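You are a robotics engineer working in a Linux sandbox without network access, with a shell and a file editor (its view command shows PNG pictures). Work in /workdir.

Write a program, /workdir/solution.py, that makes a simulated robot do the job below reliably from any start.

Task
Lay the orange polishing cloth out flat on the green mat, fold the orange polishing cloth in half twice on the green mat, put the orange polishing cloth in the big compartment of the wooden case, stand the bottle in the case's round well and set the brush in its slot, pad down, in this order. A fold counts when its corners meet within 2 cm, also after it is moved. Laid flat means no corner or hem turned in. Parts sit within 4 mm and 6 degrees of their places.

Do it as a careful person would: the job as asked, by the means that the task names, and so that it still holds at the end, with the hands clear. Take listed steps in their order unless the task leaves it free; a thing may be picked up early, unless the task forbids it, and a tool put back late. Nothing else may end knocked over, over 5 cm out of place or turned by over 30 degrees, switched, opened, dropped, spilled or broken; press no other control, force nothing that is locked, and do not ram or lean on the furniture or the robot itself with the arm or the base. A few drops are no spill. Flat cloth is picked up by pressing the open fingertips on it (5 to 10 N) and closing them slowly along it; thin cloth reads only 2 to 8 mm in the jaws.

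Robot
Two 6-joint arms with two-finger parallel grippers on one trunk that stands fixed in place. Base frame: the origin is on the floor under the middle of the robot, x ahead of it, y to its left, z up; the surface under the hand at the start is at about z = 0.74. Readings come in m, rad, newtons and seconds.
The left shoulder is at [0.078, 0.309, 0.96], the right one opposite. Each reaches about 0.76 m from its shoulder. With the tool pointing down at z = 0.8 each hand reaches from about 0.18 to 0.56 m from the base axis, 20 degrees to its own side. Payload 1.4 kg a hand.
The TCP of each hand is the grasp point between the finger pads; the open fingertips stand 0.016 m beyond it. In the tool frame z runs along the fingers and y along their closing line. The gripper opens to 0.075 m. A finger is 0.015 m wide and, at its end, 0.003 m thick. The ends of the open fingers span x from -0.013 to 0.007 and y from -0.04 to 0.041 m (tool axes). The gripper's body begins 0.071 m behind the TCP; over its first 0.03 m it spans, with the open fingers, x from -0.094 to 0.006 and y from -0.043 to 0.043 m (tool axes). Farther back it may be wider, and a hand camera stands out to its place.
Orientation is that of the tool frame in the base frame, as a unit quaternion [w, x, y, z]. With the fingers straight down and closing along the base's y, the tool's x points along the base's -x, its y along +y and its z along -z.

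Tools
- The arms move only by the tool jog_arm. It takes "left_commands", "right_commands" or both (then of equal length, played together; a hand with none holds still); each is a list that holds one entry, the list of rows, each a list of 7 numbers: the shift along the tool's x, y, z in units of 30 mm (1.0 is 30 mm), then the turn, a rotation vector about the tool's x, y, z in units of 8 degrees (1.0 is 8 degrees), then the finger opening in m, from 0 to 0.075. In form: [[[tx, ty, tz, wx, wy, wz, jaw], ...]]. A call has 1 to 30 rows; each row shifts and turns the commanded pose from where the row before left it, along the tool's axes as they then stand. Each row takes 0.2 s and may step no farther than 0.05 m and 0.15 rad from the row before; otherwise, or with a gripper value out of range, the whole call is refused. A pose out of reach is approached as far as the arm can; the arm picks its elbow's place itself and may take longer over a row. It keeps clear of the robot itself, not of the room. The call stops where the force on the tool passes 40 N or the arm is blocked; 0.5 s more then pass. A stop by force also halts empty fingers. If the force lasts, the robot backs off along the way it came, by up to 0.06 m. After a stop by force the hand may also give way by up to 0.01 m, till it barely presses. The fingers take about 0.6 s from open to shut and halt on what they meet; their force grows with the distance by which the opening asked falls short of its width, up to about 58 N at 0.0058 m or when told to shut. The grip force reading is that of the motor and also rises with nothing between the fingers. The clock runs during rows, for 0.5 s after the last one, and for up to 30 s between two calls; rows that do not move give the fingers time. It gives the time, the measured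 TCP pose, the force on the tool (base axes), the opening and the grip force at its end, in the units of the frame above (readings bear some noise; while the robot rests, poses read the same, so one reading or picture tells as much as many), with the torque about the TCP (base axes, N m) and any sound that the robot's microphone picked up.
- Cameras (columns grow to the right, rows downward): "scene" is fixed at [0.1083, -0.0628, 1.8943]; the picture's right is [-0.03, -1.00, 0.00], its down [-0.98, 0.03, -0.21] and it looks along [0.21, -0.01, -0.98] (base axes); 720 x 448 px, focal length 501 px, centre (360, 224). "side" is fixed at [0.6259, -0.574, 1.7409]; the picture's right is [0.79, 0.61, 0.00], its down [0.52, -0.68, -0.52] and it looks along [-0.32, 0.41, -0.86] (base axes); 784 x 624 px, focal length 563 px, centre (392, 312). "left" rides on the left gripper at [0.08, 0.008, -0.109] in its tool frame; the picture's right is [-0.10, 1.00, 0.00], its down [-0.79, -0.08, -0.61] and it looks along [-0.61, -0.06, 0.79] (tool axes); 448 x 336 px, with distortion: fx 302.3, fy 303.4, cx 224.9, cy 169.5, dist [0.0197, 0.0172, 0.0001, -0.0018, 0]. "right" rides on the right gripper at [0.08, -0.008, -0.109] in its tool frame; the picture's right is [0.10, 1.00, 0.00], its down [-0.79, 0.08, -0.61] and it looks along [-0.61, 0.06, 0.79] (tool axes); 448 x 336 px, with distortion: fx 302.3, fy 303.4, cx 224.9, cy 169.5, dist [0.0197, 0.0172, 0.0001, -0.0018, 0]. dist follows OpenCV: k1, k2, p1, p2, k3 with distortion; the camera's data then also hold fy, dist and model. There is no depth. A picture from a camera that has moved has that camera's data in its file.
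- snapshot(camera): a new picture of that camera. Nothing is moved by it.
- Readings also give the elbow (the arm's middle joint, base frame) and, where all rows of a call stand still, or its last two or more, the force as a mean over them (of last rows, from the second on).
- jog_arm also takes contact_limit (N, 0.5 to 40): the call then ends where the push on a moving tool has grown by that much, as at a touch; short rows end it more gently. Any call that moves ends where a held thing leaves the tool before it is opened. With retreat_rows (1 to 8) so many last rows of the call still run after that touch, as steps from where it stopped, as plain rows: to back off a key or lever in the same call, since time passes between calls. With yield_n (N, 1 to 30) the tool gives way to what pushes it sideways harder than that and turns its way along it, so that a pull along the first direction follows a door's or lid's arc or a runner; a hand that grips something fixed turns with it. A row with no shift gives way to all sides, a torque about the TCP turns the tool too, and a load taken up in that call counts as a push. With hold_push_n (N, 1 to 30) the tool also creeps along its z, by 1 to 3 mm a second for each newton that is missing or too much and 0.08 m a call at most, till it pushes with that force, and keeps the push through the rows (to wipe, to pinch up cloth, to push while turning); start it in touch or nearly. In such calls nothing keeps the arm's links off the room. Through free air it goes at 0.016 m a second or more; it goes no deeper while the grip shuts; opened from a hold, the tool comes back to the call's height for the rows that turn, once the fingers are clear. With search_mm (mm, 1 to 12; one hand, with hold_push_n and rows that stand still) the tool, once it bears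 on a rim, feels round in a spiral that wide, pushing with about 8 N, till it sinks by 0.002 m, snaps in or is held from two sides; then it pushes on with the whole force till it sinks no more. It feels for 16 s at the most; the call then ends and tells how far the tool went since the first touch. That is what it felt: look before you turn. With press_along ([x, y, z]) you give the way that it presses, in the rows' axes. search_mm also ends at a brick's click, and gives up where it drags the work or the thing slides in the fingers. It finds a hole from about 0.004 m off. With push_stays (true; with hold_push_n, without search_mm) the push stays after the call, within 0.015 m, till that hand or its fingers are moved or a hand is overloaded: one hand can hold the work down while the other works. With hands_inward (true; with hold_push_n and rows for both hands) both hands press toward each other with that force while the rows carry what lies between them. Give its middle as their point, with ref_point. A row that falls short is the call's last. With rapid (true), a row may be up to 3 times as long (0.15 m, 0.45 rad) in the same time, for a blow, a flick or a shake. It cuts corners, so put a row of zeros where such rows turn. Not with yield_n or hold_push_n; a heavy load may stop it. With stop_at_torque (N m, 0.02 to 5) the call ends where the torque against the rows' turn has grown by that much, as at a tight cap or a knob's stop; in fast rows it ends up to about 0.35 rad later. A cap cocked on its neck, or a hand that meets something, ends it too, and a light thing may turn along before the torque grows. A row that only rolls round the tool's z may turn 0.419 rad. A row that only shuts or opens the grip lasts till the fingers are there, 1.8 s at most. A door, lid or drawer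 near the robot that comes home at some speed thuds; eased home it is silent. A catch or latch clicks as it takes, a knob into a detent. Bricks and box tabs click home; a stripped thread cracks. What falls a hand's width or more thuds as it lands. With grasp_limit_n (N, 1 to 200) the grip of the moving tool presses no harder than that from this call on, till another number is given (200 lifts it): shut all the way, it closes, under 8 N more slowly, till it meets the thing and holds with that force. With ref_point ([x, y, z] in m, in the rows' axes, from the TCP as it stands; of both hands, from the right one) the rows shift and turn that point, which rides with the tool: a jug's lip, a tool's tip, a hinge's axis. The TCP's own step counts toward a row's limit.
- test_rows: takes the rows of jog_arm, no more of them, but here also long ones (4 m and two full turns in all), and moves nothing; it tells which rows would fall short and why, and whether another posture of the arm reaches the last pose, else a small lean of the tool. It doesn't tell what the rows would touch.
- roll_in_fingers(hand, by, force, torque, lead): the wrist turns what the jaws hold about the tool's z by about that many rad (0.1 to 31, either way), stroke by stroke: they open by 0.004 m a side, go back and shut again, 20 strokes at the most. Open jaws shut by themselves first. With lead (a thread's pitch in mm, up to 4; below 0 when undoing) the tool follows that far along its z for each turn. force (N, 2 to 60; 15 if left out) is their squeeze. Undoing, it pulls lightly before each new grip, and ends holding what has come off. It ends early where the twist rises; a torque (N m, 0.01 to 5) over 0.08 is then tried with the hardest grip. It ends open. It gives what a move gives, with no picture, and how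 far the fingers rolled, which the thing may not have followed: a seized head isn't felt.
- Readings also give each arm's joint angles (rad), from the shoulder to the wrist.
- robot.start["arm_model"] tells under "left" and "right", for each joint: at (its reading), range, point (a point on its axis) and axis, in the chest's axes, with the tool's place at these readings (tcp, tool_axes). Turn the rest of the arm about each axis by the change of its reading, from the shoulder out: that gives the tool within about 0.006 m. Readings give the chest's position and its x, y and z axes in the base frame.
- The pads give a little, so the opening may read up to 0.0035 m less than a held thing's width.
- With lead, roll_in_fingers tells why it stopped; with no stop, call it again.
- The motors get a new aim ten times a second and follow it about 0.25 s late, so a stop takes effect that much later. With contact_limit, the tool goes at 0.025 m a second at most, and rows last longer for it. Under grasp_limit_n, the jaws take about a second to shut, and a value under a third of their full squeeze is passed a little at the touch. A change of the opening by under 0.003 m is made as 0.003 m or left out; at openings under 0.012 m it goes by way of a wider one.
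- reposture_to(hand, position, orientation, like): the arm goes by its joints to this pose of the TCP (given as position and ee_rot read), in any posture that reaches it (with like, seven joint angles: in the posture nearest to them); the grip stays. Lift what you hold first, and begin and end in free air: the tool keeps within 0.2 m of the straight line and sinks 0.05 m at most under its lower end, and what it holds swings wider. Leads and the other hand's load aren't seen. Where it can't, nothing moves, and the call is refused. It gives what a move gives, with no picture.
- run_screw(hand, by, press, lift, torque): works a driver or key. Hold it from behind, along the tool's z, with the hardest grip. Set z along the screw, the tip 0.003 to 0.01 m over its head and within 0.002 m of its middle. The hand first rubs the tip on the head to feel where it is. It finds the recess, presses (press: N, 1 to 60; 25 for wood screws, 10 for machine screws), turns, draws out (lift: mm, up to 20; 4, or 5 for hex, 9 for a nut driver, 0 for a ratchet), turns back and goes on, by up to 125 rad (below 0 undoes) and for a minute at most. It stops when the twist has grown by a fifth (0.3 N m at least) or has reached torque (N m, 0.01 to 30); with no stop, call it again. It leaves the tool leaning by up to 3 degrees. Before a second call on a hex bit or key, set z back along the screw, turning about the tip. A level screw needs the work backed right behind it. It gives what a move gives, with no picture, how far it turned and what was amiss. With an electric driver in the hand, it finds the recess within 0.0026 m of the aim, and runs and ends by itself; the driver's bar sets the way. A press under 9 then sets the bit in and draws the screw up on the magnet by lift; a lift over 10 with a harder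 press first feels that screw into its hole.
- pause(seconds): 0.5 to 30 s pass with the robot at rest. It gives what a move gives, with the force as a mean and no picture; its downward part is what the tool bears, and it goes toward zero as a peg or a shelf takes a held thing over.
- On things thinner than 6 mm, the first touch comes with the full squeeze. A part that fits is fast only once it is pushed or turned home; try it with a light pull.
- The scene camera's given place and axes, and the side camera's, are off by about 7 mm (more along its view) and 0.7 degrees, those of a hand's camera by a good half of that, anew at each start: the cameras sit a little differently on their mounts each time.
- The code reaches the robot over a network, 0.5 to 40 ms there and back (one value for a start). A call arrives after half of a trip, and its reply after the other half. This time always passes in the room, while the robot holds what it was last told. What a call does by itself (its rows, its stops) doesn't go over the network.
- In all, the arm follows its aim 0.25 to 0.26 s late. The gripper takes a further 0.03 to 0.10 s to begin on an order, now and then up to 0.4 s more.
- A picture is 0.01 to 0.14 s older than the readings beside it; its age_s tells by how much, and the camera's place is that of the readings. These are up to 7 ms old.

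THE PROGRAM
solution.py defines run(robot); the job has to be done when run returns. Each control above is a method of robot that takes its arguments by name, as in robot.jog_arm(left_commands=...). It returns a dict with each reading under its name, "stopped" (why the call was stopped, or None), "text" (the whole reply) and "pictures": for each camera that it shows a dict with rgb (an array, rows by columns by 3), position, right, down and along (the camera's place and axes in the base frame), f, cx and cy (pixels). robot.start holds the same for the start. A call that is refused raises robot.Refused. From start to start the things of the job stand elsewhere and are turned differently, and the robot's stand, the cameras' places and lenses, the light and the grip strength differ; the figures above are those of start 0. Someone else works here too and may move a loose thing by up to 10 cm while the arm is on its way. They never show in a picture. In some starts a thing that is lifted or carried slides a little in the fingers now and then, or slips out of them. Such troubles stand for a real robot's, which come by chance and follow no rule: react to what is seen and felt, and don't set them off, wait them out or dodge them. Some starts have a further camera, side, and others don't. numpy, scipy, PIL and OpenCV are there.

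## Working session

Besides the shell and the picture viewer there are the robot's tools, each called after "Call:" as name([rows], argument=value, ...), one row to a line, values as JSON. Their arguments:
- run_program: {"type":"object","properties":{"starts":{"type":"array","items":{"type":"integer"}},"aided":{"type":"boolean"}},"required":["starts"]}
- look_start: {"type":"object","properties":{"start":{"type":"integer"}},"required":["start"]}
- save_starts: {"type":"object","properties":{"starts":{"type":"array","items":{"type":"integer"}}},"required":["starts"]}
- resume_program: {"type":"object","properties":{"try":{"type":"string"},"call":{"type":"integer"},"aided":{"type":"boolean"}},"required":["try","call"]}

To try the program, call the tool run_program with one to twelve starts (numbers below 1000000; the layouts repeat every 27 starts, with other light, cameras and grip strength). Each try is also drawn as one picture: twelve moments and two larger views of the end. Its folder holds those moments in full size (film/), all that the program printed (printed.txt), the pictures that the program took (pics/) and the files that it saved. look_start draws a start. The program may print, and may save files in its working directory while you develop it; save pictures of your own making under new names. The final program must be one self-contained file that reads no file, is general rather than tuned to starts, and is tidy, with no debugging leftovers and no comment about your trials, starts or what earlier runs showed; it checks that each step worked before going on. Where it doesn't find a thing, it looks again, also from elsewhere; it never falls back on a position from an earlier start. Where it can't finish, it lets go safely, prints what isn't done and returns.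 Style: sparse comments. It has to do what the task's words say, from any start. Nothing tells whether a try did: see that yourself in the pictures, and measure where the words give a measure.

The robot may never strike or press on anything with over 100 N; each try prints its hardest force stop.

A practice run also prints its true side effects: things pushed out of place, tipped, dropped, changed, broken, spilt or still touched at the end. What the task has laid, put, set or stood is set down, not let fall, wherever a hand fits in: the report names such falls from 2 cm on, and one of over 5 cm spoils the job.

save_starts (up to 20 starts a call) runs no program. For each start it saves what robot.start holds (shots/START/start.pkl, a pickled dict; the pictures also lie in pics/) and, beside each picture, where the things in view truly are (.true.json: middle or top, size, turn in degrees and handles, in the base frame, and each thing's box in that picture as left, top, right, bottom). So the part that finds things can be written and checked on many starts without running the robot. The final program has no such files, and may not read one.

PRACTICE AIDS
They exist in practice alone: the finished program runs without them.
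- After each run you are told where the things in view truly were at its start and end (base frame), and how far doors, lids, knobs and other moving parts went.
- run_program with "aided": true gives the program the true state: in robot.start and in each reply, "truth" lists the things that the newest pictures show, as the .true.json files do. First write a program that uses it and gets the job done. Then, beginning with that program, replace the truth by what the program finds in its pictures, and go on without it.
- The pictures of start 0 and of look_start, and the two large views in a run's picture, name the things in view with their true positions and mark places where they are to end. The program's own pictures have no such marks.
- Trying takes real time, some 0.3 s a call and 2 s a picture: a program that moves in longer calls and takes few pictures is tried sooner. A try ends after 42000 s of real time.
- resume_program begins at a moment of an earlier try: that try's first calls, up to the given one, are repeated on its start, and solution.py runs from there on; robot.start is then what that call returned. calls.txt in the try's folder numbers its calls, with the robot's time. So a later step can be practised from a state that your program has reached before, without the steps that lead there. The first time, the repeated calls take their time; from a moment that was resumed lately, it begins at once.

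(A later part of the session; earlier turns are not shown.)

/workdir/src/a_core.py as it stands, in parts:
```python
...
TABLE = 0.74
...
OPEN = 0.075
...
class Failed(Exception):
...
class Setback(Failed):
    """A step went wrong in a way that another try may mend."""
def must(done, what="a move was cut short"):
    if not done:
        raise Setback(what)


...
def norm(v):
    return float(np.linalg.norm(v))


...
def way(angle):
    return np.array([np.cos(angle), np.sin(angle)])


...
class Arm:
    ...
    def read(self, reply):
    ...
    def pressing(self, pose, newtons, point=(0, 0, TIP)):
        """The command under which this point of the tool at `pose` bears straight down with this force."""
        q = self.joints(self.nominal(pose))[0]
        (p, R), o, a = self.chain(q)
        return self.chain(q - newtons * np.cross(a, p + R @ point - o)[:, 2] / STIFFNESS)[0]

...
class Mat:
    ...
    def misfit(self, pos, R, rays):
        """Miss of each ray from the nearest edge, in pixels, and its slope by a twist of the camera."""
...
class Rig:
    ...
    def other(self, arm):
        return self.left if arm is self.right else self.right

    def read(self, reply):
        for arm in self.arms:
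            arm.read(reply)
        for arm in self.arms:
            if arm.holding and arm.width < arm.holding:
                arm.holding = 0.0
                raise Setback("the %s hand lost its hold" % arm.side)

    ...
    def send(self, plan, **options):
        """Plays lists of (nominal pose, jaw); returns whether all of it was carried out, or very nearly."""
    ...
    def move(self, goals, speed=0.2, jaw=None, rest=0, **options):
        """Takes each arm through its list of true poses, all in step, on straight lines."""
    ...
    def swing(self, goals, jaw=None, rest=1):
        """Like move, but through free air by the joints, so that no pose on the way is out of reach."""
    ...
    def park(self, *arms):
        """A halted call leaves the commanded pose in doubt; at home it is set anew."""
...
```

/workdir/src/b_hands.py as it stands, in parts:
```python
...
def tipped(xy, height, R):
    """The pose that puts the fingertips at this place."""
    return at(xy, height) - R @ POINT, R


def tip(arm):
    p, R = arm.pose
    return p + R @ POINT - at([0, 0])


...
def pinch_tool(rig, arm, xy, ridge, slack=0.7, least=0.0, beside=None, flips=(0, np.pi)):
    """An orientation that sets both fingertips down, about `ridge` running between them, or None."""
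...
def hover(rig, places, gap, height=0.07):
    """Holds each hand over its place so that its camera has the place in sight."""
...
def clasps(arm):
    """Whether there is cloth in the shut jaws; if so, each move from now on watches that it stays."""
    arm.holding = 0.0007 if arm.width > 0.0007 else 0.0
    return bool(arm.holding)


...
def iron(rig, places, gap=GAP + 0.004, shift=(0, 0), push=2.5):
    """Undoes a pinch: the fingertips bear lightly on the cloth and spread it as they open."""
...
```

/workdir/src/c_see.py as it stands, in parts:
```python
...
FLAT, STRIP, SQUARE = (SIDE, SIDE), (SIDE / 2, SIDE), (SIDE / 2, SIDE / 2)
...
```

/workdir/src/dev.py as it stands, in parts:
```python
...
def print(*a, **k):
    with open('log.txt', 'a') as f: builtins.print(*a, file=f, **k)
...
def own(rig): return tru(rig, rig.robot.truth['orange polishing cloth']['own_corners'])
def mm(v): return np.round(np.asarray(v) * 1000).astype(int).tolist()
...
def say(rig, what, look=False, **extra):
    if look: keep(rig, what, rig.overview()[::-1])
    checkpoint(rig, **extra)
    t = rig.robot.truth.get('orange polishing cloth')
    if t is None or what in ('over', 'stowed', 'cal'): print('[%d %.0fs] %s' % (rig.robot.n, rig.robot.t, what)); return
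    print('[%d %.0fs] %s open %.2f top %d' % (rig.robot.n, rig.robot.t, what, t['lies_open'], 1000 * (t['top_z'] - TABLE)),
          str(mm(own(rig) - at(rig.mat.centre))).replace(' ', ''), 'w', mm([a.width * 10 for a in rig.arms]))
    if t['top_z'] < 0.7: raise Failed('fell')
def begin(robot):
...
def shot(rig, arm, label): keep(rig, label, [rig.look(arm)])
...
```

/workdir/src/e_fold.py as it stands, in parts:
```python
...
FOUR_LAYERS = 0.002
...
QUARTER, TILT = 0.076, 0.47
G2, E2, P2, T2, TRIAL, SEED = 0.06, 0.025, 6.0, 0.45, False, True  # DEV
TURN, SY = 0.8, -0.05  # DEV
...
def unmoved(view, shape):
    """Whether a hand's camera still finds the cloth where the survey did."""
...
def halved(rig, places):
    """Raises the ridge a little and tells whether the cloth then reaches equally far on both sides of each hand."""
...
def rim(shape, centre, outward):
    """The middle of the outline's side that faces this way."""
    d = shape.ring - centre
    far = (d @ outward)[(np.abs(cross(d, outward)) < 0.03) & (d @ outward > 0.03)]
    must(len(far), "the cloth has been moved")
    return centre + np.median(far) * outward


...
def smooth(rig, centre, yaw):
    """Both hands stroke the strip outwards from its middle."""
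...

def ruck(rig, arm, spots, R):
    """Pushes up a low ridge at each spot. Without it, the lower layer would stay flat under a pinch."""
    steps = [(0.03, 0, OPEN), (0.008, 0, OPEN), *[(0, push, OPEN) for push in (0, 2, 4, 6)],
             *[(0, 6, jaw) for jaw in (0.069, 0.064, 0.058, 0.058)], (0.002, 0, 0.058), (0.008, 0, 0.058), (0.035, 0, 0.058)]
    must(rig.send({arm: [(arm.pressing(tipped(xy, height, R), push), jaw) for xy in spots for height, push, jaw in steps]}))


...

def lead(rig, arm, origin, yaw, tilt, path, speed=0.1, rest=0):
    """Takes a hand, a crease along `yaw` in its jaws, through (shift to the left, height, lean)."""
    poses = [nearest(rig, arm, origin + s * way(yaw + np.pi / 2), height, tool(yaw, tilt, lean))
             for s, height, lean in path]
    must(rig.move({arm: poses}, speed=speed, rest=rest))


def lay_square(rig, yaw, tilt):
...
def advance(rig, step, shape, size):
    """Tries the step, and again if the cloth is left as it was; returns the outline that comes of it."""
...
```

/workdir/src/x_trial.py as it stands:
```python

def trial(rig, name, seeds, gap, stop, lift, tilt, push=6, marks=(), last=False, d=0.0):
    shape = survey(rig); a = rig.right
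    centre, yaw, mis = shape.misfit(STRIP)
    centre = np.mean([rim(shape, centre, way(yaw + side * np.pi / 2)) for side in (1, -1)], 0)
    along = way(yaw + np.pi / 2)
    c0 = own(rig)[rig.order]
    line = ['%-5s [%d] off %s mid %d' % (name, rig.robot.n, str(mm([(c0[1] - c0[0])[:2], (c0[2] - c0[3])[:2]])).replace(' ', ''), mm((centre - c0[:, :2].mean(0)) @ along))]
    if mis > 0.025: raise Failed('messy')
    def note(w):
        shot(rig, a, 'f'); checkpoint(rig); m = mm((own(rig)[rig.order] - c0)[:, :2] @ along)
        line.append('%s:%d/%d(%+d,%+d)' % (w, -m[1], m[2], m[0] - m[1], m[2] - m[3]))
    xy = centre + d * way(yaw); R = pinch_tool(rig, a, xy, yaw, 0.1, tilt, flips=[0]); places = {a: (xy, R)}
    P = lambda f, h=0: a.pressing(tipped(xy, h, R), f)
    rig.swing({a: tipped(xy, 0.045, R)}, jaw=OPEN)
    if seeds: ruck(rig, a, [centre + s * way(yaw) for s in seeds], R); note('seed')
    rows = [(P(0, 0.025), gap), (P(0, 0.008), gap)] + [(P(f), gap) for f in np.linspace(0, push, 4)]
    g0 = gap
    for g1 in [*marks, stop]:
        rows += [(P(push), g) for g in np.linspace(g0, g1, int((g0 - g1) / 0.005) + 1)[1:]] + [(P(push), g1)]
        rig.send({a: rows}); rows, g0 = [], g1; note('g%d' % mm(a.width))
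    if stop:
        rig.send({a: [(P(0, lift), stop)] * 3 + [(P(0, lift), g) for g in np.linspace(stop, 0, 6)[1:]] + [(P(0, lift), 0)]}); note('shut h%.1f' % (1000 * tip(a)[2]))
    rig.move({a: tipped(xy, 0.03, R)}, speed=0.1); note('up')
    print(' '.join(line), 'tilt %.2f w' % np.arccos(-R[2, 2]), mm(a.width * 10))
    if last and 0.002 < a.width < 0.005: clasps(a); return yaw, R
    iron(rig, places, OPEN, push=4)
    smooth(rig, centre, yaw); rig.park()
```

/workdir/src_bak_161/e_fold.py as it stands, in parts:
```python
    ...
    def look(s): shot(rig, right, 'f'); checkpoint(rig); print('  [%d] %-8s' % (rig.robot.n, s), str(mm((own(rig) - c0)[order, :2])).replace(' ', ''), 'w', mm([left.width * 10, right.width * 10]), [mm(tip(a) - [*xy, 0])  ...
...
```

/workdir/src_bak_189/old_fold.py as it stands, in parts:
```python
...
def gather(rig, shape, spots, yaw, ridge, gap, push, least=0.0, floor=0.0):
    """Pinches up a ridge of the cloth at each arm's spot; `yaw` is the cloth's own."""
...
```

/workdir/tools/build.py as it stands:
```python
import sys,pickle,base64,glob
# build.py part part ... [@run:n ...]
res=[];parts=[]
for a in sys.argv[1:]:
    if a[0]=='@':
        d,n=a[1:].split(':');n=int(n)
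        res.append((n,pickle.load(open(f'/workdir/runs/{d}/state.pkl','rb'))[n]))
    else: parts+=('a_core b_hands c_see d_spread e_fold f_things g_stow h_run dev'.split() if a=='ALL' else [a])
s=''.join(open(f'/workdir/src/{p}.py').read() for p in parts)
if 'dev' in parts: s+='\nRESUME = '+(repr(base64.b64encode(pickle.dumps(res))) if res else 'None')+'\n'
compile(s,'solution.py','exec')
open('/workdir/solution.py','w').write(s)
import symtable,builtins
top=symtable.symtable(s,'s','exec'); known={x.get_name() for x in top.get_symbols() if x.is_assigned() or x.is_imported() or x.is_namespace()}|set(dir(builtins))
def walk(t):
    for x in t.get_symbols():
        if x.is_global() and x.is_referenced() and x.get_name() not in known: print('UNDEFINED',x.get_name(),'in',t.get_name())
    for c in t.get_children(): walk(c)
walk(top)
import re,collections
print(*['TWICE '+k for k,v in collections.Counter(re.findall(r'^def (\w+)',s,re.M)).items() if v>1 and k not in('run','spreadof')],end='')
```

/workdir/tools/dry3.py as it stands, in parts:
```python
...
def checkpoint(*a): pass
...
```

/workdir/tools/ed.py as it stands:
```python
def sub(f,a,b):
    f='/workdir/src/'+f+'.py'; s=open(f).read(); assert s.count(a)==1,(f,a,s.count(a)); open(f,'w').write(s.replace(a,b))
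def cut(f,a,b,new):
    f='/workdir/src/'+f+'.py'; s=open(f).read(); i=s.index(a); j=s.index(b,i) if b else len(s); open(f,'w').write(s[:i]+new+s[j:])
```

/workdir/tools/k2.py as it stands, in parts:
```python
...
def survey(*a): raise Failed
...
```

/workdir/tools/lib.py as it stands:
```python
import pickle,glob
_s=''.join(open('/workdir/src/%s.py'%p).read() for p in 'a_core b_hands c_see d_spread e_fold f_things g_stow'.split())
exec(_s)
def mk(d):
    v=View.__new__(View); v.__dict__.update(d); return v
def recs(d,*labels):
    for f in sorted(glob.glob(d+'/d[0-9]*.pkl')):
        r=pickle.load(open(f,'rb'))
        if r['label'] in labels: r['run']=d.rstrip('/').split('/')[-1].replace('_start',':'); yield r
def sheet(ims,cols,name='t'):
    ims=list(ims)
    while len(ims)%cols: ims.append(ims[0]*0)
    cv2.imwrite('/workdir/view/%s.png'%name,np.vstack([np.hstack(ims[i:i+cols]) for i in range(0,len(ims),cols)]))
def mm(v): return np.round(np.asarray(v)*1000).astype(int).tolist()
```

Call:
resume_program(try="166_start14", call=117, aided=true)

```text
start 14: the program ran to its end; ended at 387 s after 102 calls; force stops 0; side effects: none; picture: runs/190_start14/film.png
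truly, at the start (base frame, m): orange polishing cloth middle [0.465, -0.309, 0.757], its own corners [[0.476, -0.193, 0.741], [0.47, -0.289, 0.741], [0.515, -0.383, 0.744], [0.474, -0.254, 0.773]], 24% lying open; green mat top [0.525, -0.055, 0.74], turned -90.0 degrees; big compartment of the wooden case top [0.485, 0.298, 0.75], turned -90.0 degrees; cleaner bottle middle [0.523, 0.543, 0.789], turned -73.0 degrees; record brush middle [0.449, 0.432, 0.76], turned -81.0 degrees; cleaning job tray middle [0.485, 0.31, 0.747], turned -90.0 degrees; wooden case middle [0.485, 0.268, 0.758], turned -90.0 degrees
truly, at the end (base frame, m): orange polishing cloth middle [0.433, -0.003, 0.743], its own corners [[0.373, 0.126, 0.741], [0.38, -0.126, 0.744], [0.386, -0.139, 0.741], [0.372, 0.117, 0.741]], 50% lying open; green mat top [0.525, -0.055, 0.74], turned -90.0 degrees; big compartment of the wooden case top [0.485, 0.298, 0.75], turned -90.0 degrees; cleaner bottle middle [0.523, 0.543, 0.789], turned -73.0 degrees; record brush middle [0.449, 0.432, 0.76], turned -81.0 degrees; cleaning job tray middle [0.485, 0.31, 0.747], turned -90.0 degrees; wooden case middle [0.485, 0.268, 0.758], turned -90.0 degrees; channel one fader middle [0.484, -0.698, 0.789], slid to 0.0 (shut 0.0, open 0.07); channel two fader middle [0.481, -0.728, 0.789], slid to 0.008 (shut 0.0, open 0.07); channel three fader middle [0.466, -0.755, 0.789], slid to 0.004 (shut 0.0, open 0.07); channel four fader middle [0.451, -0.781, 0.789], slid to 0.0 (shut 0.0, open 0.07)
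truly, parts that move: channel one fader slides from 0 (shut) to 70 (open) mm: 0 at the start, 0 to 0 on the way, 0 at the end; channel two fader slides from 0 (shut) to 70 (open) mm: 8 at the start, 8 to 8 on the way, 8 at the end; channel three fader slides from 0 (shut) to 70 (open) mm: 4 at the start, 4 to 4 on the way, 4 at the end; channel four fader slides from 0 (shut) to 70 (open) mm: 0 at the start, 0 to 0 on the way, 0 at the end
```

```bash
cd /workdir; cut -c1-260 runs/190_*/log.txt
```

```text
[122 177s] flat open 1.00 top 9 [[-127,168,1],[-136,-84,7],[118,-93,1],[123,159,2]] w [0, 0]
  [132] tent l [107, 107] true [104, -104] [-45, -50] w 19
  [133] tent r [106, 106] true [104, -103] [-49, -51] w 19
[133 192s] pinched open 0.83 top 42 [[-108,168,1],[-116,-83,7],[91,-93,1],[100,157,2]] w [19, 19]
[143 209s] fold_once [66, 5, 69] open 0.51 top 17 [[-131,163,2],[-134,-89,8],[-128,-93,1],[-128,158,1]] w [248, 252]
   spread 256/256 extents [259, 127] yaw -0.02
steps [145] off [[-3,5],[-6,4]] mid 1 seed:8/8(+1,+1) g62:12/13(+0,+1) g50:18/18(+0,+1) g40:23/23(+1,+6) g30:28/28(+1,+13) g20:32/32(+0,+15) g3:35/39(+2,+14) up:42/48(+2,+14) tilt 0.45 w 30
l40   [170] off [[0,9],[-10,10]] mid 2 seed:9/13(-1,+1) g40:28/29(+0,+1) shut h4.9:36/43(+6,+9) up:41/48(+6,+9) tilt 0.45 w 26
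l40t0 [187] off [[-3,3],[-8,14]] mid 0 seed:14/15(-1,+1) g40:31/32(-1,+1) shut h5.2:31/34(-1,+4) up:34/40(+1,+10) tilt 0.00 w 96
l32   [204] off [[2,10],[-10,11]] mid 1 seed:11/7(+0,+0) g32:31/23(+1,-2) shut h4.8:35/38(+3,+6) up:39/41(+2,+5) tilt 0.45 w 26
```

```bash
cd /workdir && python3 - <<'E'
s=open('src/x_trial.py').read()
s=s.replace("last=False, d=0.0):","last=False, d=0.0, end=0.0, slide=None):")
s=s.replace("""        rig.send({a: [(P(0, lift), stop)] * 3 + [(P(0, lift), g)""","""        if d != end:
            rows = [(P(0, lift), stop)] * 2; stop = slide or stop
            for t in np.linspace(d, end, 6):
                xy = centre + t * way(yaw); rows += [(P(0, lift), stop)]
            rig.send({a: rows}); note('slid'); places = {a: (xy, R)}
        rig.send({a: [(P(0, lift), stop)] * 3 + [(P(0, lift), g)""")
s=s.replace("(w, -m[1], m[2], m[0] - m[1], m[2] - m[3]))","(w, -m[1], m[2], *mm([(c[0] - c[1])[:2] @ along, (c[2] - c[3])[:2] @ along])))").replace("checkpoint(rig); m =","checkpoint(rig); c = own(rig)[rig.order]; m =")
open('src/x_trial.py','w').write(s)
E
cat > src/exp85.py <<'E'
def main(robot):
    global LIMIT
    LIMIT = 1900
    rig = begin(robot)
    shape = survey(rig); say(rig, 'flat')
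    shape = advance(rig, fold_once, shape, FLAT)
    trial(rig, 'c32', (), 0.074, 0.032, 0.006, 0.45, d=0.045)
    trial(rig, 'c15', (), 0.074, 0.015, 0.006, 0.45, d=0.045, slide=0.032)
    trial(rig, 'c55', (), 0.074, 0.025, 0.006, 0.45, d=0.055, slide=0.032)
E
python3 tools/build.py ALL x_trial exp85 @166_start14:117
```

```text
(no output)
```

Call:
resume_program(try="166_start14", call=117, aided=true)

```text
start 14: the program ran to its end; ended at 319 s after 79 calls; force stops 0; side effects: none; picture: runs/191_start14/film.png
truly, at the start (base frame, m): orange polishing cloth middle [0.465, -0.309, 0.757], its own corners [[0.476, -0.193, 0.741], [0.47, -0.289, 0.741], [0.515, -0.383, 0.744], [0.474, -0.254, 0.773]], 24% lying open; green mat top [0.525, -0.055, 0.74], turned -90.0 degrees; big compartment of the wooden case top [0.485, 0.298, 0.75], turned -90.0 degrees; cleaner bottle middle [0.523, 0.543, 0.789], turned -73.0 degrees; record brush middle [0.449, 0.432, 0.76], turned -81.0 degrees; cleaning job tray middle [0.485, 0.31, 0.747], turned -90.0 degrees; wooden case middle [0.485, 0.268, 0.758], turned -90.0 degrees
truly, at the end (base frame, m): orange polishing cloth middle [0.44, -0.034, 0.742], its own corners [[0.351, 0.076, 0.741], [0.413, -0.171, 0.749], [0.422, -0.173, 0.741], [0.35, 0.07, 0.741]], 51% lying open; green mat top [0.525, -0.055, 0.74], turned -90.0 degrees; big compartment of the wooden case top [0.485, 0.298, 0.75], turned -90.0 degrees; cleaner bottle middle [0.523, 0.543, 0.789], turned -73.0 degrees; record brush middle [0.449, 0.432, 0.76], turned -81.0 degrees; cleaning job tray middle [0.485, 0.31, 0.747], turned -90.0 degrees; wooden case middle [0.485, 0.268, 0.758], turned -90.0 degrees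; channel one fader middle [0.484, -0.698, 0.789], slid to 0.0 (shut 0.0, open 0.07); channel two fader middle [0.481, -0.728, 0.789], slid to 0.008 (shut 0.0, open 0.07); channel three fader middle [0.466, -0.755, 0.789], slid to 0.004 (shut 0.0, open 0.07); channel four fader middle [0.451, -0.781, 0.789], slid to 0.0 (shut 0.0, open 0.07)
truly, parts that move: channel one fader slides from 0 (shut) to 70 (open) mm: 0 at the start, 0 to 0 on the way, 0 at the end; channel two fader slides from 0 (shut) to 70 (open) mm: 8 at the start, 8 to 8 on the way, 8 at the end; channel three fader slides from 0 (shut) to 70 (open) mm: 4 at the start, 4 to 4 on the way, 4 at the end; channel four fader slides from 0 (shut) to 70 (open) mm: 0 at the start, 0 to 0 on the way, 0 at the end
```

```bash
cd /workdir; tail -n +5 runs/191_*/log.txt | cut -c1-260; G=1 python3 tools/fp.py f 4 380 191_start14
```

```text
[143 212s] fold_once [70, 6, 70] open 0.51 top 16 [[-129,164,2],[-134,-88,8],[-130,-93,1],[-128,159,1]] w [248, 252]
   spread 257/257 extents [260, 128] yaw 0.04
c32   [145] off [[-1,5],[-4,5]] mid 2 g30:3/-1(-5,+3) slid:7/-4(-5,+3) shut h5.9:25/6(-4,+1) up:33/6(-4,+0) tilt 0.45 w 22
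   ! stopped 168 row 7 (right hand): the held thing left the tool; the commanded pose is now the ['main', 'trial', 'send'] [0.9, 1.0, 0.8] [1.3, 1.1, -0.5] [0.2733, 0.4197, 0.9776] [0.4442, -0.0154, 0.7662]
c15   [162] off [[-1,5],[-6,4]] mid 3 g15:7/4(-4,+4) slid:7/0(-5,+5) shut h6.9:31/3(-2,+10) up:39/8(-2,+12) tilt 0.45 w 22
c55   [181] off [[0,7],[-12,7]] mid -3 g24:6/-1(-5,+7) slid:1/-1(-6,+8) shut h5.4:25/7(-5,+4) up:34/9(-5,+4) tilt 0.45 w 26
```

View /workdir/view/t.png

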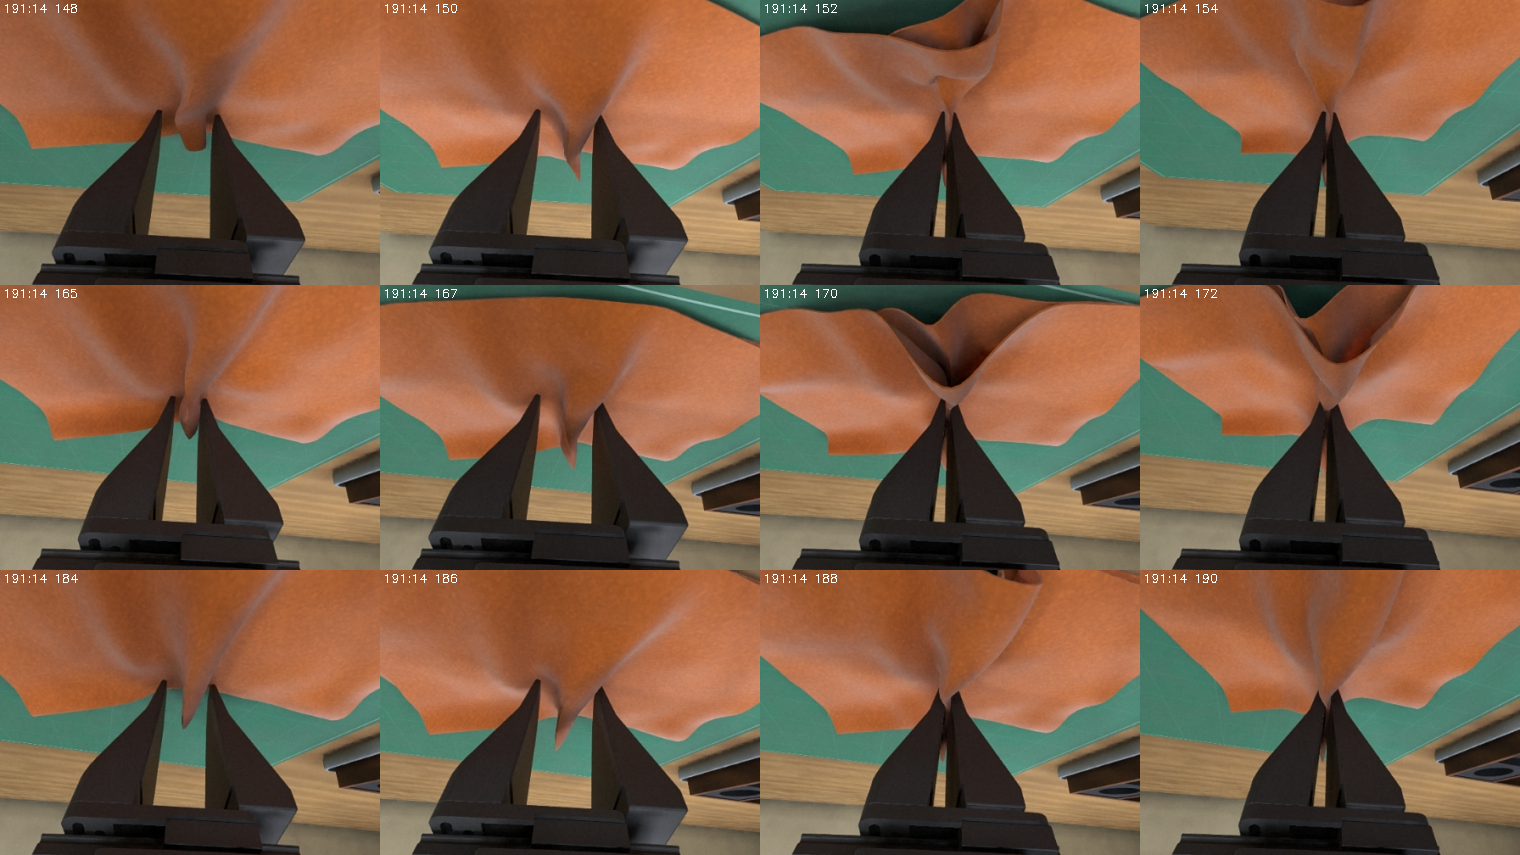

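```bash
cd /workdir && cat > src/x_trial.py <<'E'

def trial(rig, name, seeds, gap, lift, tilt=0.45, push=6, last=False):
    shape = survey(rig); a = rig.right
    centre, yaw, mis = shape.misfit(STRIP)
    centre = np.mean([rim(shape, centre, way(yaw + side * np.pi / 2)) for side in (1, -1)], 0)
    along = way(yaw + np.pi / 2)
    c0 = own(rig)[rig.order]
    line = ['%-5s [%d] off %s mid %d' % (name, rig.robot.n, str(mm([(c0[1] - c0[0])[:2], (c0[2] - c0[3])[:2]])).replace(' ', ''), mm((centre - c0[:, :2].mean(0)) @ along))]
    if mis > 0.025: raise Failed('messy')
    def note(w):
        shot(rig, a, 'f'); checkpoint(rig); c = own(rig)[rig.order]
        line.append('%s:%s' % (w, str(mm(np.linalg.norm(c[:, :2] - centre, axis=1))).replace(' ', '')))
    R = pinch_tool(rig, a, centre, yaw, 0.1, tilt, flips=[0]); places = {a: (centre, R)}
    P = lambda d, f, h=0: a.pressing(tipped(centre + d * way(yaw), h, R), f)
    rig.swing({a: tipped(centre, 0.045, R)}, jaw=OPEN)
    rows = []
    for d, g in seeds:
        rows += [(P(d, 0, 0.012), OPEN)] * 2 + [(P(d, 0, 0.006), OPEN)] + [(P(d, f), OPEN) for f in np.linspace(0, push, 4)]
        rows += [(P(d, push), w) for w in np.linspace(OPEN, g, int((OPEN - g) / 0.005) + 1)[1:]] + [(P(d, push), g), (P(d, 0, 0.002), g), (P(d, 0, 0.008), g), (P(d, 0, 0.012), g), (P(d, 0, 0.012), OPEN)]
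    rig.send({a: rows + [(P(0, 0, lift), OPEN)] * 2 + [(P(0, 0, lift), gap)]}); note('seed top%d' % mm(rig.robot.truth['orange polishing cloth']['top_z'] - TABLE))
    rig.send({a: [(P(0, 0, lift), g) for g in np.linspace(gap, 0, 9)[1:]] + [(P(0, 0, lift), 0)]}); note('shut h%.1f' % (1000 * tip(a)[2]))
    rig.move({a: tipped(centre, 0.035, R)}, speed=0.1); note('up')
    print(' '.join(line), 'w', mm(a.width * 10))
    if last and 0.002 < a.width < 0.005: clasps(a); return yaw, R
    iron(rig, places, OPEN, push=4)
    smooth(rig, centre, yaw); rig.park()
E
cat > src/exp85.py <<'E'
def main(robot):
    global LIMIT
    LIMIT = 1900
    rig = begin(robot)
    shape = survey(rig); say(rig, 'flat')
    shape = advance(rig, fold_once, shape, FLAT)
    trial(rig, 'b1', ((0.045, 0.056), (-0.05, 0.056), (0, 0.066)), 0.06, 0.008)
    trial(rig, 'b3', ((0.045, 0.044), (-0.05, 0.044)), 0.06, 0.012)
    trial(rig, 'b4', ((0.045, 0.05), (-0.05, 0.05), (0.045, 0.06)), 0.06, 0.016)
E
python3 tools/build.py ALL x_trial exp85 @166_start14:117
```

```text
(no output)
```

Call:
resume_program(try="166_start14", call=117, aided=true)

```text
start 14: the program ran to its end; ended at 332 s after 74 calls; force stops 0; side effects: none; picture: runs/192_start14/film.png
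truly, at the start (base frame, m): orange polishing cloth middle [0.465, -0.309, 0.757], its own corners [[0.476, -0.193, 0.741], [0.47, -0.289, 0.741], [0.515, -0.383, 0.744], [0.474, -0.254, 0.773]], 24% lying open; green mat top [0.525, -0.055, 0.74], turned -90.0 degrees; big compartment of the wooden case top [0.485, 0.298, 0.75], turned -90.0 degrees; cleaner bottle middle [0.523, 0.543, 0.789], turned -73.0 degrees; record brush middle [0.449, 0.432, 0.76], turned -81.0 degrees; cleaning job tray middle [0.485, 0.31, 0.747], turned -90.0 degrees; wooden case middle [0.485, 0.268, 0.758], turned -90.0 degrees
truly, at the end (base frame, m): orange polishing cloth middle [0.45, 0.008, 0.742], its own corners [[0.397, 0.139, 0.741], [0.387, -0.116, 0.748], [0.388, -0.12, 0.741], [0.396, 0.134, 0.741]], 51% lying open; green mat top [0.525, -0.055, 0.74], turned -90.0 degrees; big compartment of the wooden case top [0.485, 0.298, 0.75], turned -90.0 degrees; cleaner bottle middle [0.523, 0.543, 0.789], turned -73.0 degrees; record brush middle [0.449, 0.432, 0.76], turned -81.0 degrees; cleaning job tray middle [0.485, 0.31, 0.747], turned -90.0 degrees; wooden case middle [0.485, 0.268, 0.758], turned -90.0 degrees; channel one fader middle [0.484, -0.698, 0.789], slid to 0.0 (shut 0.0, open 0.07); channel two fader middle [0.481, -0.728, 0.789], slid to 0.008 (shut 0.0, open 0.07); channel three fader middle [0.466, -0.755, 0.789], slid to 0.004 (shut 0.0, open 0.07); channel four fader middle [0.451, -0.781, 0.789], slid to 0.0 (shut 0.0, open 0.07)
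truly, parts that move: channel one fader slides from 0 (shut) to 70 (open) mm: 0 at the start, 0 to 0 on the way, 0 at the end; channel two fader slides from 0 (shut) to 70 (open) mm: 8 at the start, 8 to 8 on the way, 8 at the end; channel three fader slides from 0 (shut) to 70 (open) mm: 4 at the start, 4 to 4 on the way, 4 at the end; channel four fader slides from 0 (shut) to 70 (open) mm: 0 at the start, 0 to 0 on the way, 0 at the end
```

```bash
cd /workdir; tail -n +5 runs/192_*/log.txt | cut -c1-260; G=1 python3 tools/fp.py f 3 400 192_start14
```

```text
[143 213s] fold_once [67, 6, 69] open 0.51 top 17 [[-129,164,2],[-134,-88,8],[-128,-94,1],[-127,159,1]] w [252, 252]
   spread 258/258 extents [261, 127] yaw 0.04
b1    [145] off [[-2,5],[-6,6]] mid 2 seed top20:[124,128,126,129] shut h7.7:[122,124,124,126] up:[111,114,120,122] w 22
b3    [161] off [[0,2],[-4,2]] mid 0 seed top28:[123,126,126,127] shut h12.7:[121,122,123,125] up:[117,117,120,122] w 22
b4    [177] off [[1,4],[-2,3]] mid 2 seed top31:[124,127,128,130] shut h16.9:[123,126,127,129] up:[117,121,125,127] w 22
```

View /workdir/view/t.png

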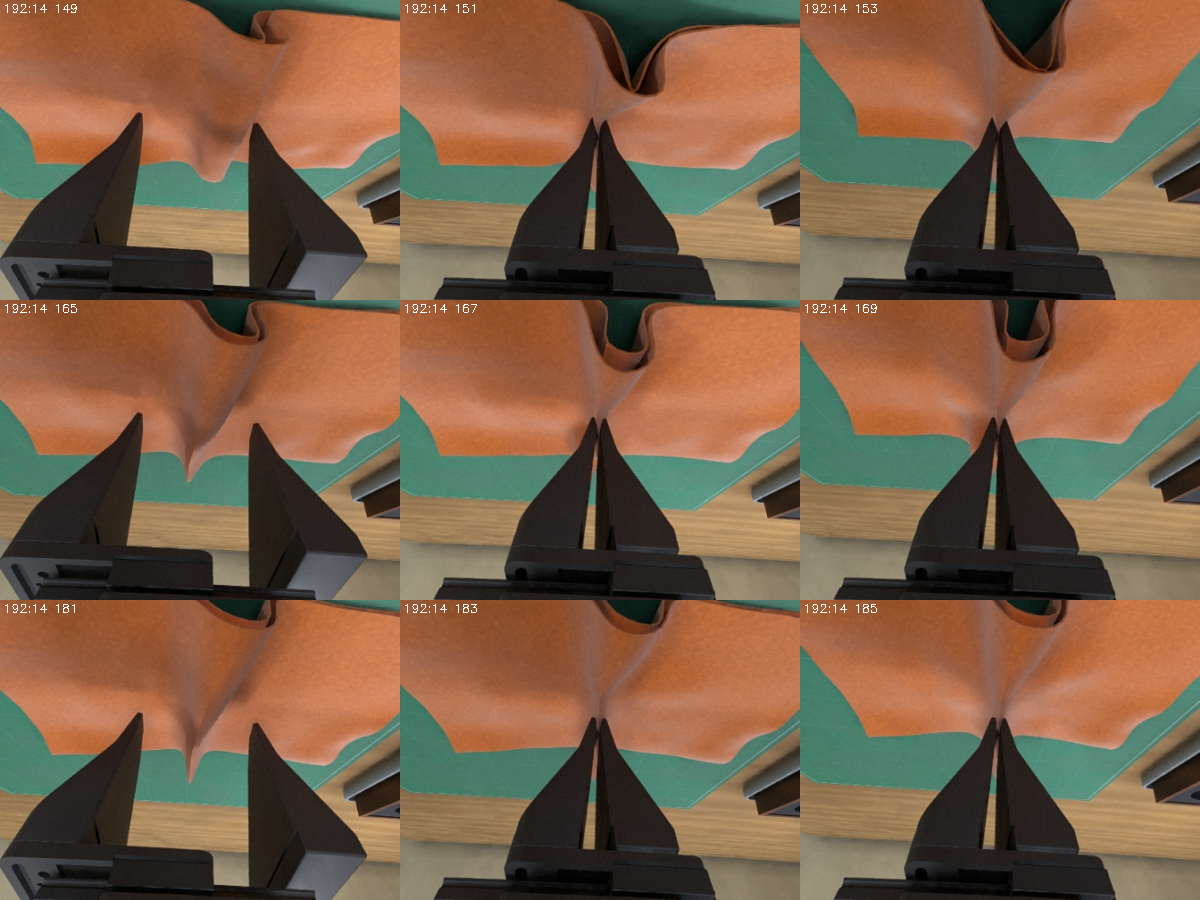

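```bash
cd /workdir && python3 - <<'E'
exec(open('tools/ed.py').read())
cut('e_fold','def ruck(','def lead(','''def gather(rig, arm, centre, yaw, R):
    """Pushes up a ridge across the strip from both its long sides, then shuts the jaws on it clear of the mat.
    Under a pinch that pressed all the way, the layers would slide on each other."""
    steps = [(0.014, 0, OPEN), (0.014, 0, OPEN), (0.006, 0, OPEN), *[(0, push, OPEN) for push in (0, 2, 4, 6)],
             *[(0, 6, jaw) for jaw in np.linspace(OPEN, G2, 7)[1:]], (0, 6, G2),
             *[(height, 0, G2) for height in (0.002, 0.008, 0.012)], (0.012, 0, OPEN)]
    steps = [(0.045, 0.035, 0, OPEN), *[(s, *step) for s in (0.045, -0.05) for step in steps],
             *[(0, H2, 0, jaw) for jaw in (OPEN, OPEN, *np.linspace(0.06, 0, 9), 0)]]
    must(rig.send({arm: [(arm.pressing(tipped(centre + s * way(yaw), height, R), push), jaw)
                         for s, height, push, jaw in steps]}))
    return clasps(arm)


def fold_twice(rig, shape):
    """The right hand gathers both layers of the strip at its middle and lays half on half."""
    arm = rig.right
    centre, yaw, _ = shape.misfit(STRIP)
    centre = np.mean([rim(shape, centre, way(yaw + side * np.pi / 2)) for side in (1, -1)], 0)
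    R = pinch_tool(rig, arm, centre, yaw, 0.1, T2, flips=[0])
    must(R is not None, "the cloth is out of reach")
    places = {arm: (centre, R)}
    must(hover(rig, places, OPEN) and unmoved(rig.look(arm), shape), "the cloth has been moved")
    gather(rig, arm, centre, yaw, R)
    good = FOUR_LAYERS < arm.width < 0.005 and halved(rig, places)
    shot(rig, arm, 'f'); checkpoint(rig); print('  [%d] shut2 g%d tilt %.2f' % (rig.robot.n, G2 * 1000, np.arccos(-R[2, 2])), str(mm(np.linalg.norm(own(rig)[rig.order, :2] - centre, axis=1))).replace(' ', ''), 'w', mm(arm.width * 10))  # DEV
    if not good:
        iron(rig, places, OPEN, push=4)
        smooth(rig, centre, yaw)
        raise Setback("the pinch did not take both layers by their middle")
    lay_square(rig, yaw, np.arccos(min(1, -R[2, 2])))


''')
sub('e_fold','G2, E2, P2, T2, TRIAL, SEED = 0.06, 0.025, 6.0, 0.45, False, True  # DEV','G2, H2, T2 = 0.044, 0.007, 0.45  # DEV')
E
cat src/exp75.py; grep -n "def lead" src/e_fold.py; python3 tools/build.py ALL exp75 @166_start14:117
```

```text
def main(robot):
    global LIMIT
    LIMIT = 3000
    rig = begin(robot)
    shape = survey(rig); say(rig, 'flat')
    shape = advance(rig, fold_once, shape, FLAT)
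    shape = advance(rig, fold_twice, shape, STRIP)
    locate_case(rig)
    advance(rig, pack, shape, SQUARE)
    say(rig, 'PACKED %s %s' % (is_packed(rig), spreadof(rig)))
163:def lead(rig, arm, origin, yaw, tilt, path, speed=0.1, rest=0):
```

Call:
resume_program(try="166_start14", call=117, aided=true)

```text
start 14: the program ran to its end; ended at 303 s after 69 calls; force stops 0; side effects: none; picture: runs/193_start14/film.png
truly, at the start (base frame, m): orange polishing cloth middle [0.465, -0.309, 0.757], its own corners [[0.476, -0.193, 0.741], [0.47, -0.289, 0.741], [0.515, -0.383, 0.744], [0.474, -0.254, 0.773]], 24% lying open; green mat top [0.525, -0.055, 0.74], turned -90.0 degrees; big compartment of the wooden case top [0.485, 0.298, 0.75], turned -90.0 degrees; cleaner bottle middle [0.523, 0.543, 0.789], turned -73.0 degrees; record brush middle [0.449, 0.432, 0.76], turned -81.0 degrees; cleaning job tray middle [0.485, 0.31, 0.747], turned -90.0 degrees; wooden case middle [0.485, 0.268, 0.758], turned -90.0 degrees
truly, at the end (base frame, m): orange polishing cloth middle [0.488, 0.309, 0.753], its own corners [[0.552, 0.364, 0.751], [0.539, 0.375, 0.758], [0.54, 0.374, 0.752], [0.547, 0.366, 0.752]], 28% lying open; green mat top [0.525, -0.055, 0.74], turned -90.0 degrees; big compartment of the wooden case top [0.485, 0.298, 0.75], turned -90.0 degrees; cleaner bottle middle [0.523, 0.543, 0.789], turned -73.0 degrees; record brush middle [0.449, 0.432, 0.76], turned -81.0 degrees; wooden case middle [0.485, 0.268, 0.758], turned -90.0 degrees; cleaning job tray middle [0.485, 0.31, 0.747], turned -90.0 degrees; channel one fader middle [0.484, -0.698, 0.789], slid to 0.0 (shut 0.0, open 0.07); channel two fader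 middle [0.481, -0.728, 0.789], slid to 0.008 (shut 0.0, open 0.07); channel three fader middle [0.466, -0.755, 0.789], slid to 0.004 (shut 0.0, open 0.07); channel four fader middle [0.451, -0.781, 0.789], slid to 0.0 (shut 0.0, open 0.07)
truly, parts that move: channel one fader slides from 0 (shut) to 70 (open) mm: 0 at the start, 0 to 0 on the way, 0 at the end; channel two fader slides from 0 (shut) to 70 (open) mm: 8 at the start, 8 to 8 on the way, 8 at the end; channel three fader slides from 0 (shut) to 70 (open) mm: 4 at the start, 4 to 4 on the way, 4 at the end; channel four fader slides from 0 (shut) to 70 (open) mm: 0 at the start, 0 to 0 on the way, 0 at the end
```

```bash
cd /workdir; tail -n +5 runs/193_*/log.txt | cut -c1-200; G=1 python3 tools/fp.py f,survey,bay 4 400 193_start14:140:999
```

```text
[143 218s] fold_once [68, 5, 72] open 0.51 top 16 [[-127,164,2],[-135,-88,8],[-130,-91,1],[-125,160,1]] w [252, 248]
   spread 255/255 extents [259, 128] yaw -0.01
  [149] tent r [98, 93] true [90, 88, -96, -96] [-60, -58, -48, -51] w 26
  [150] shut2 g44 tilt 0.45 [105,108,110,109] w 26
  [153] hang2  28/28 [[-4,-9,3],[21,3,-3],[0,3,-4]] b [-235, -129, 37]
  [155] down2  6/6 [[-2,-5,1],[-3,0,-1],[-1,1,0]] b [-37, -65, 2]
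  [158] free2  6/6 [[-1,-4,1],[-2,1,-1],[-1,2,0]] b [-37, -66, 2]
[163 267s] fold_twice [94, 65, 5] open 0.27 top 16 [[-35,-69,3],[-39,-67,1],[-39,-65,2],[-37,-66,2]] w [252, 244]
   spread 6/6 extents [122, 133] yaw -0.79
  [172] wedged 0.55 w30 5/6 [[-1,-4,1],[-2,1,-1],[-3,1,-1]] b [-39, -67, 2]
  [175] hang   27/28 [[1,-6,3],[16,17,-2],[5,5,-3]] b [10, 472, 9]
  [177] bay    16/18 [[2,5,-1],[-8,-8,7],[-8,-7,0]] b [22, 421, 12]
[184 302s] pack None open 0.28 top 28 [[30,419,11],[17,430,18],[18,429,12],[25,421,12]] w [252, 244]
   bay 17/18 9 [149, 137] [76, 77]
[186 304s] PACKED True 17/18 open 0.28 top 28 [[30,419,11],[17,430,18],[18,429,12],[25,421,12]] w [751, 244]
```

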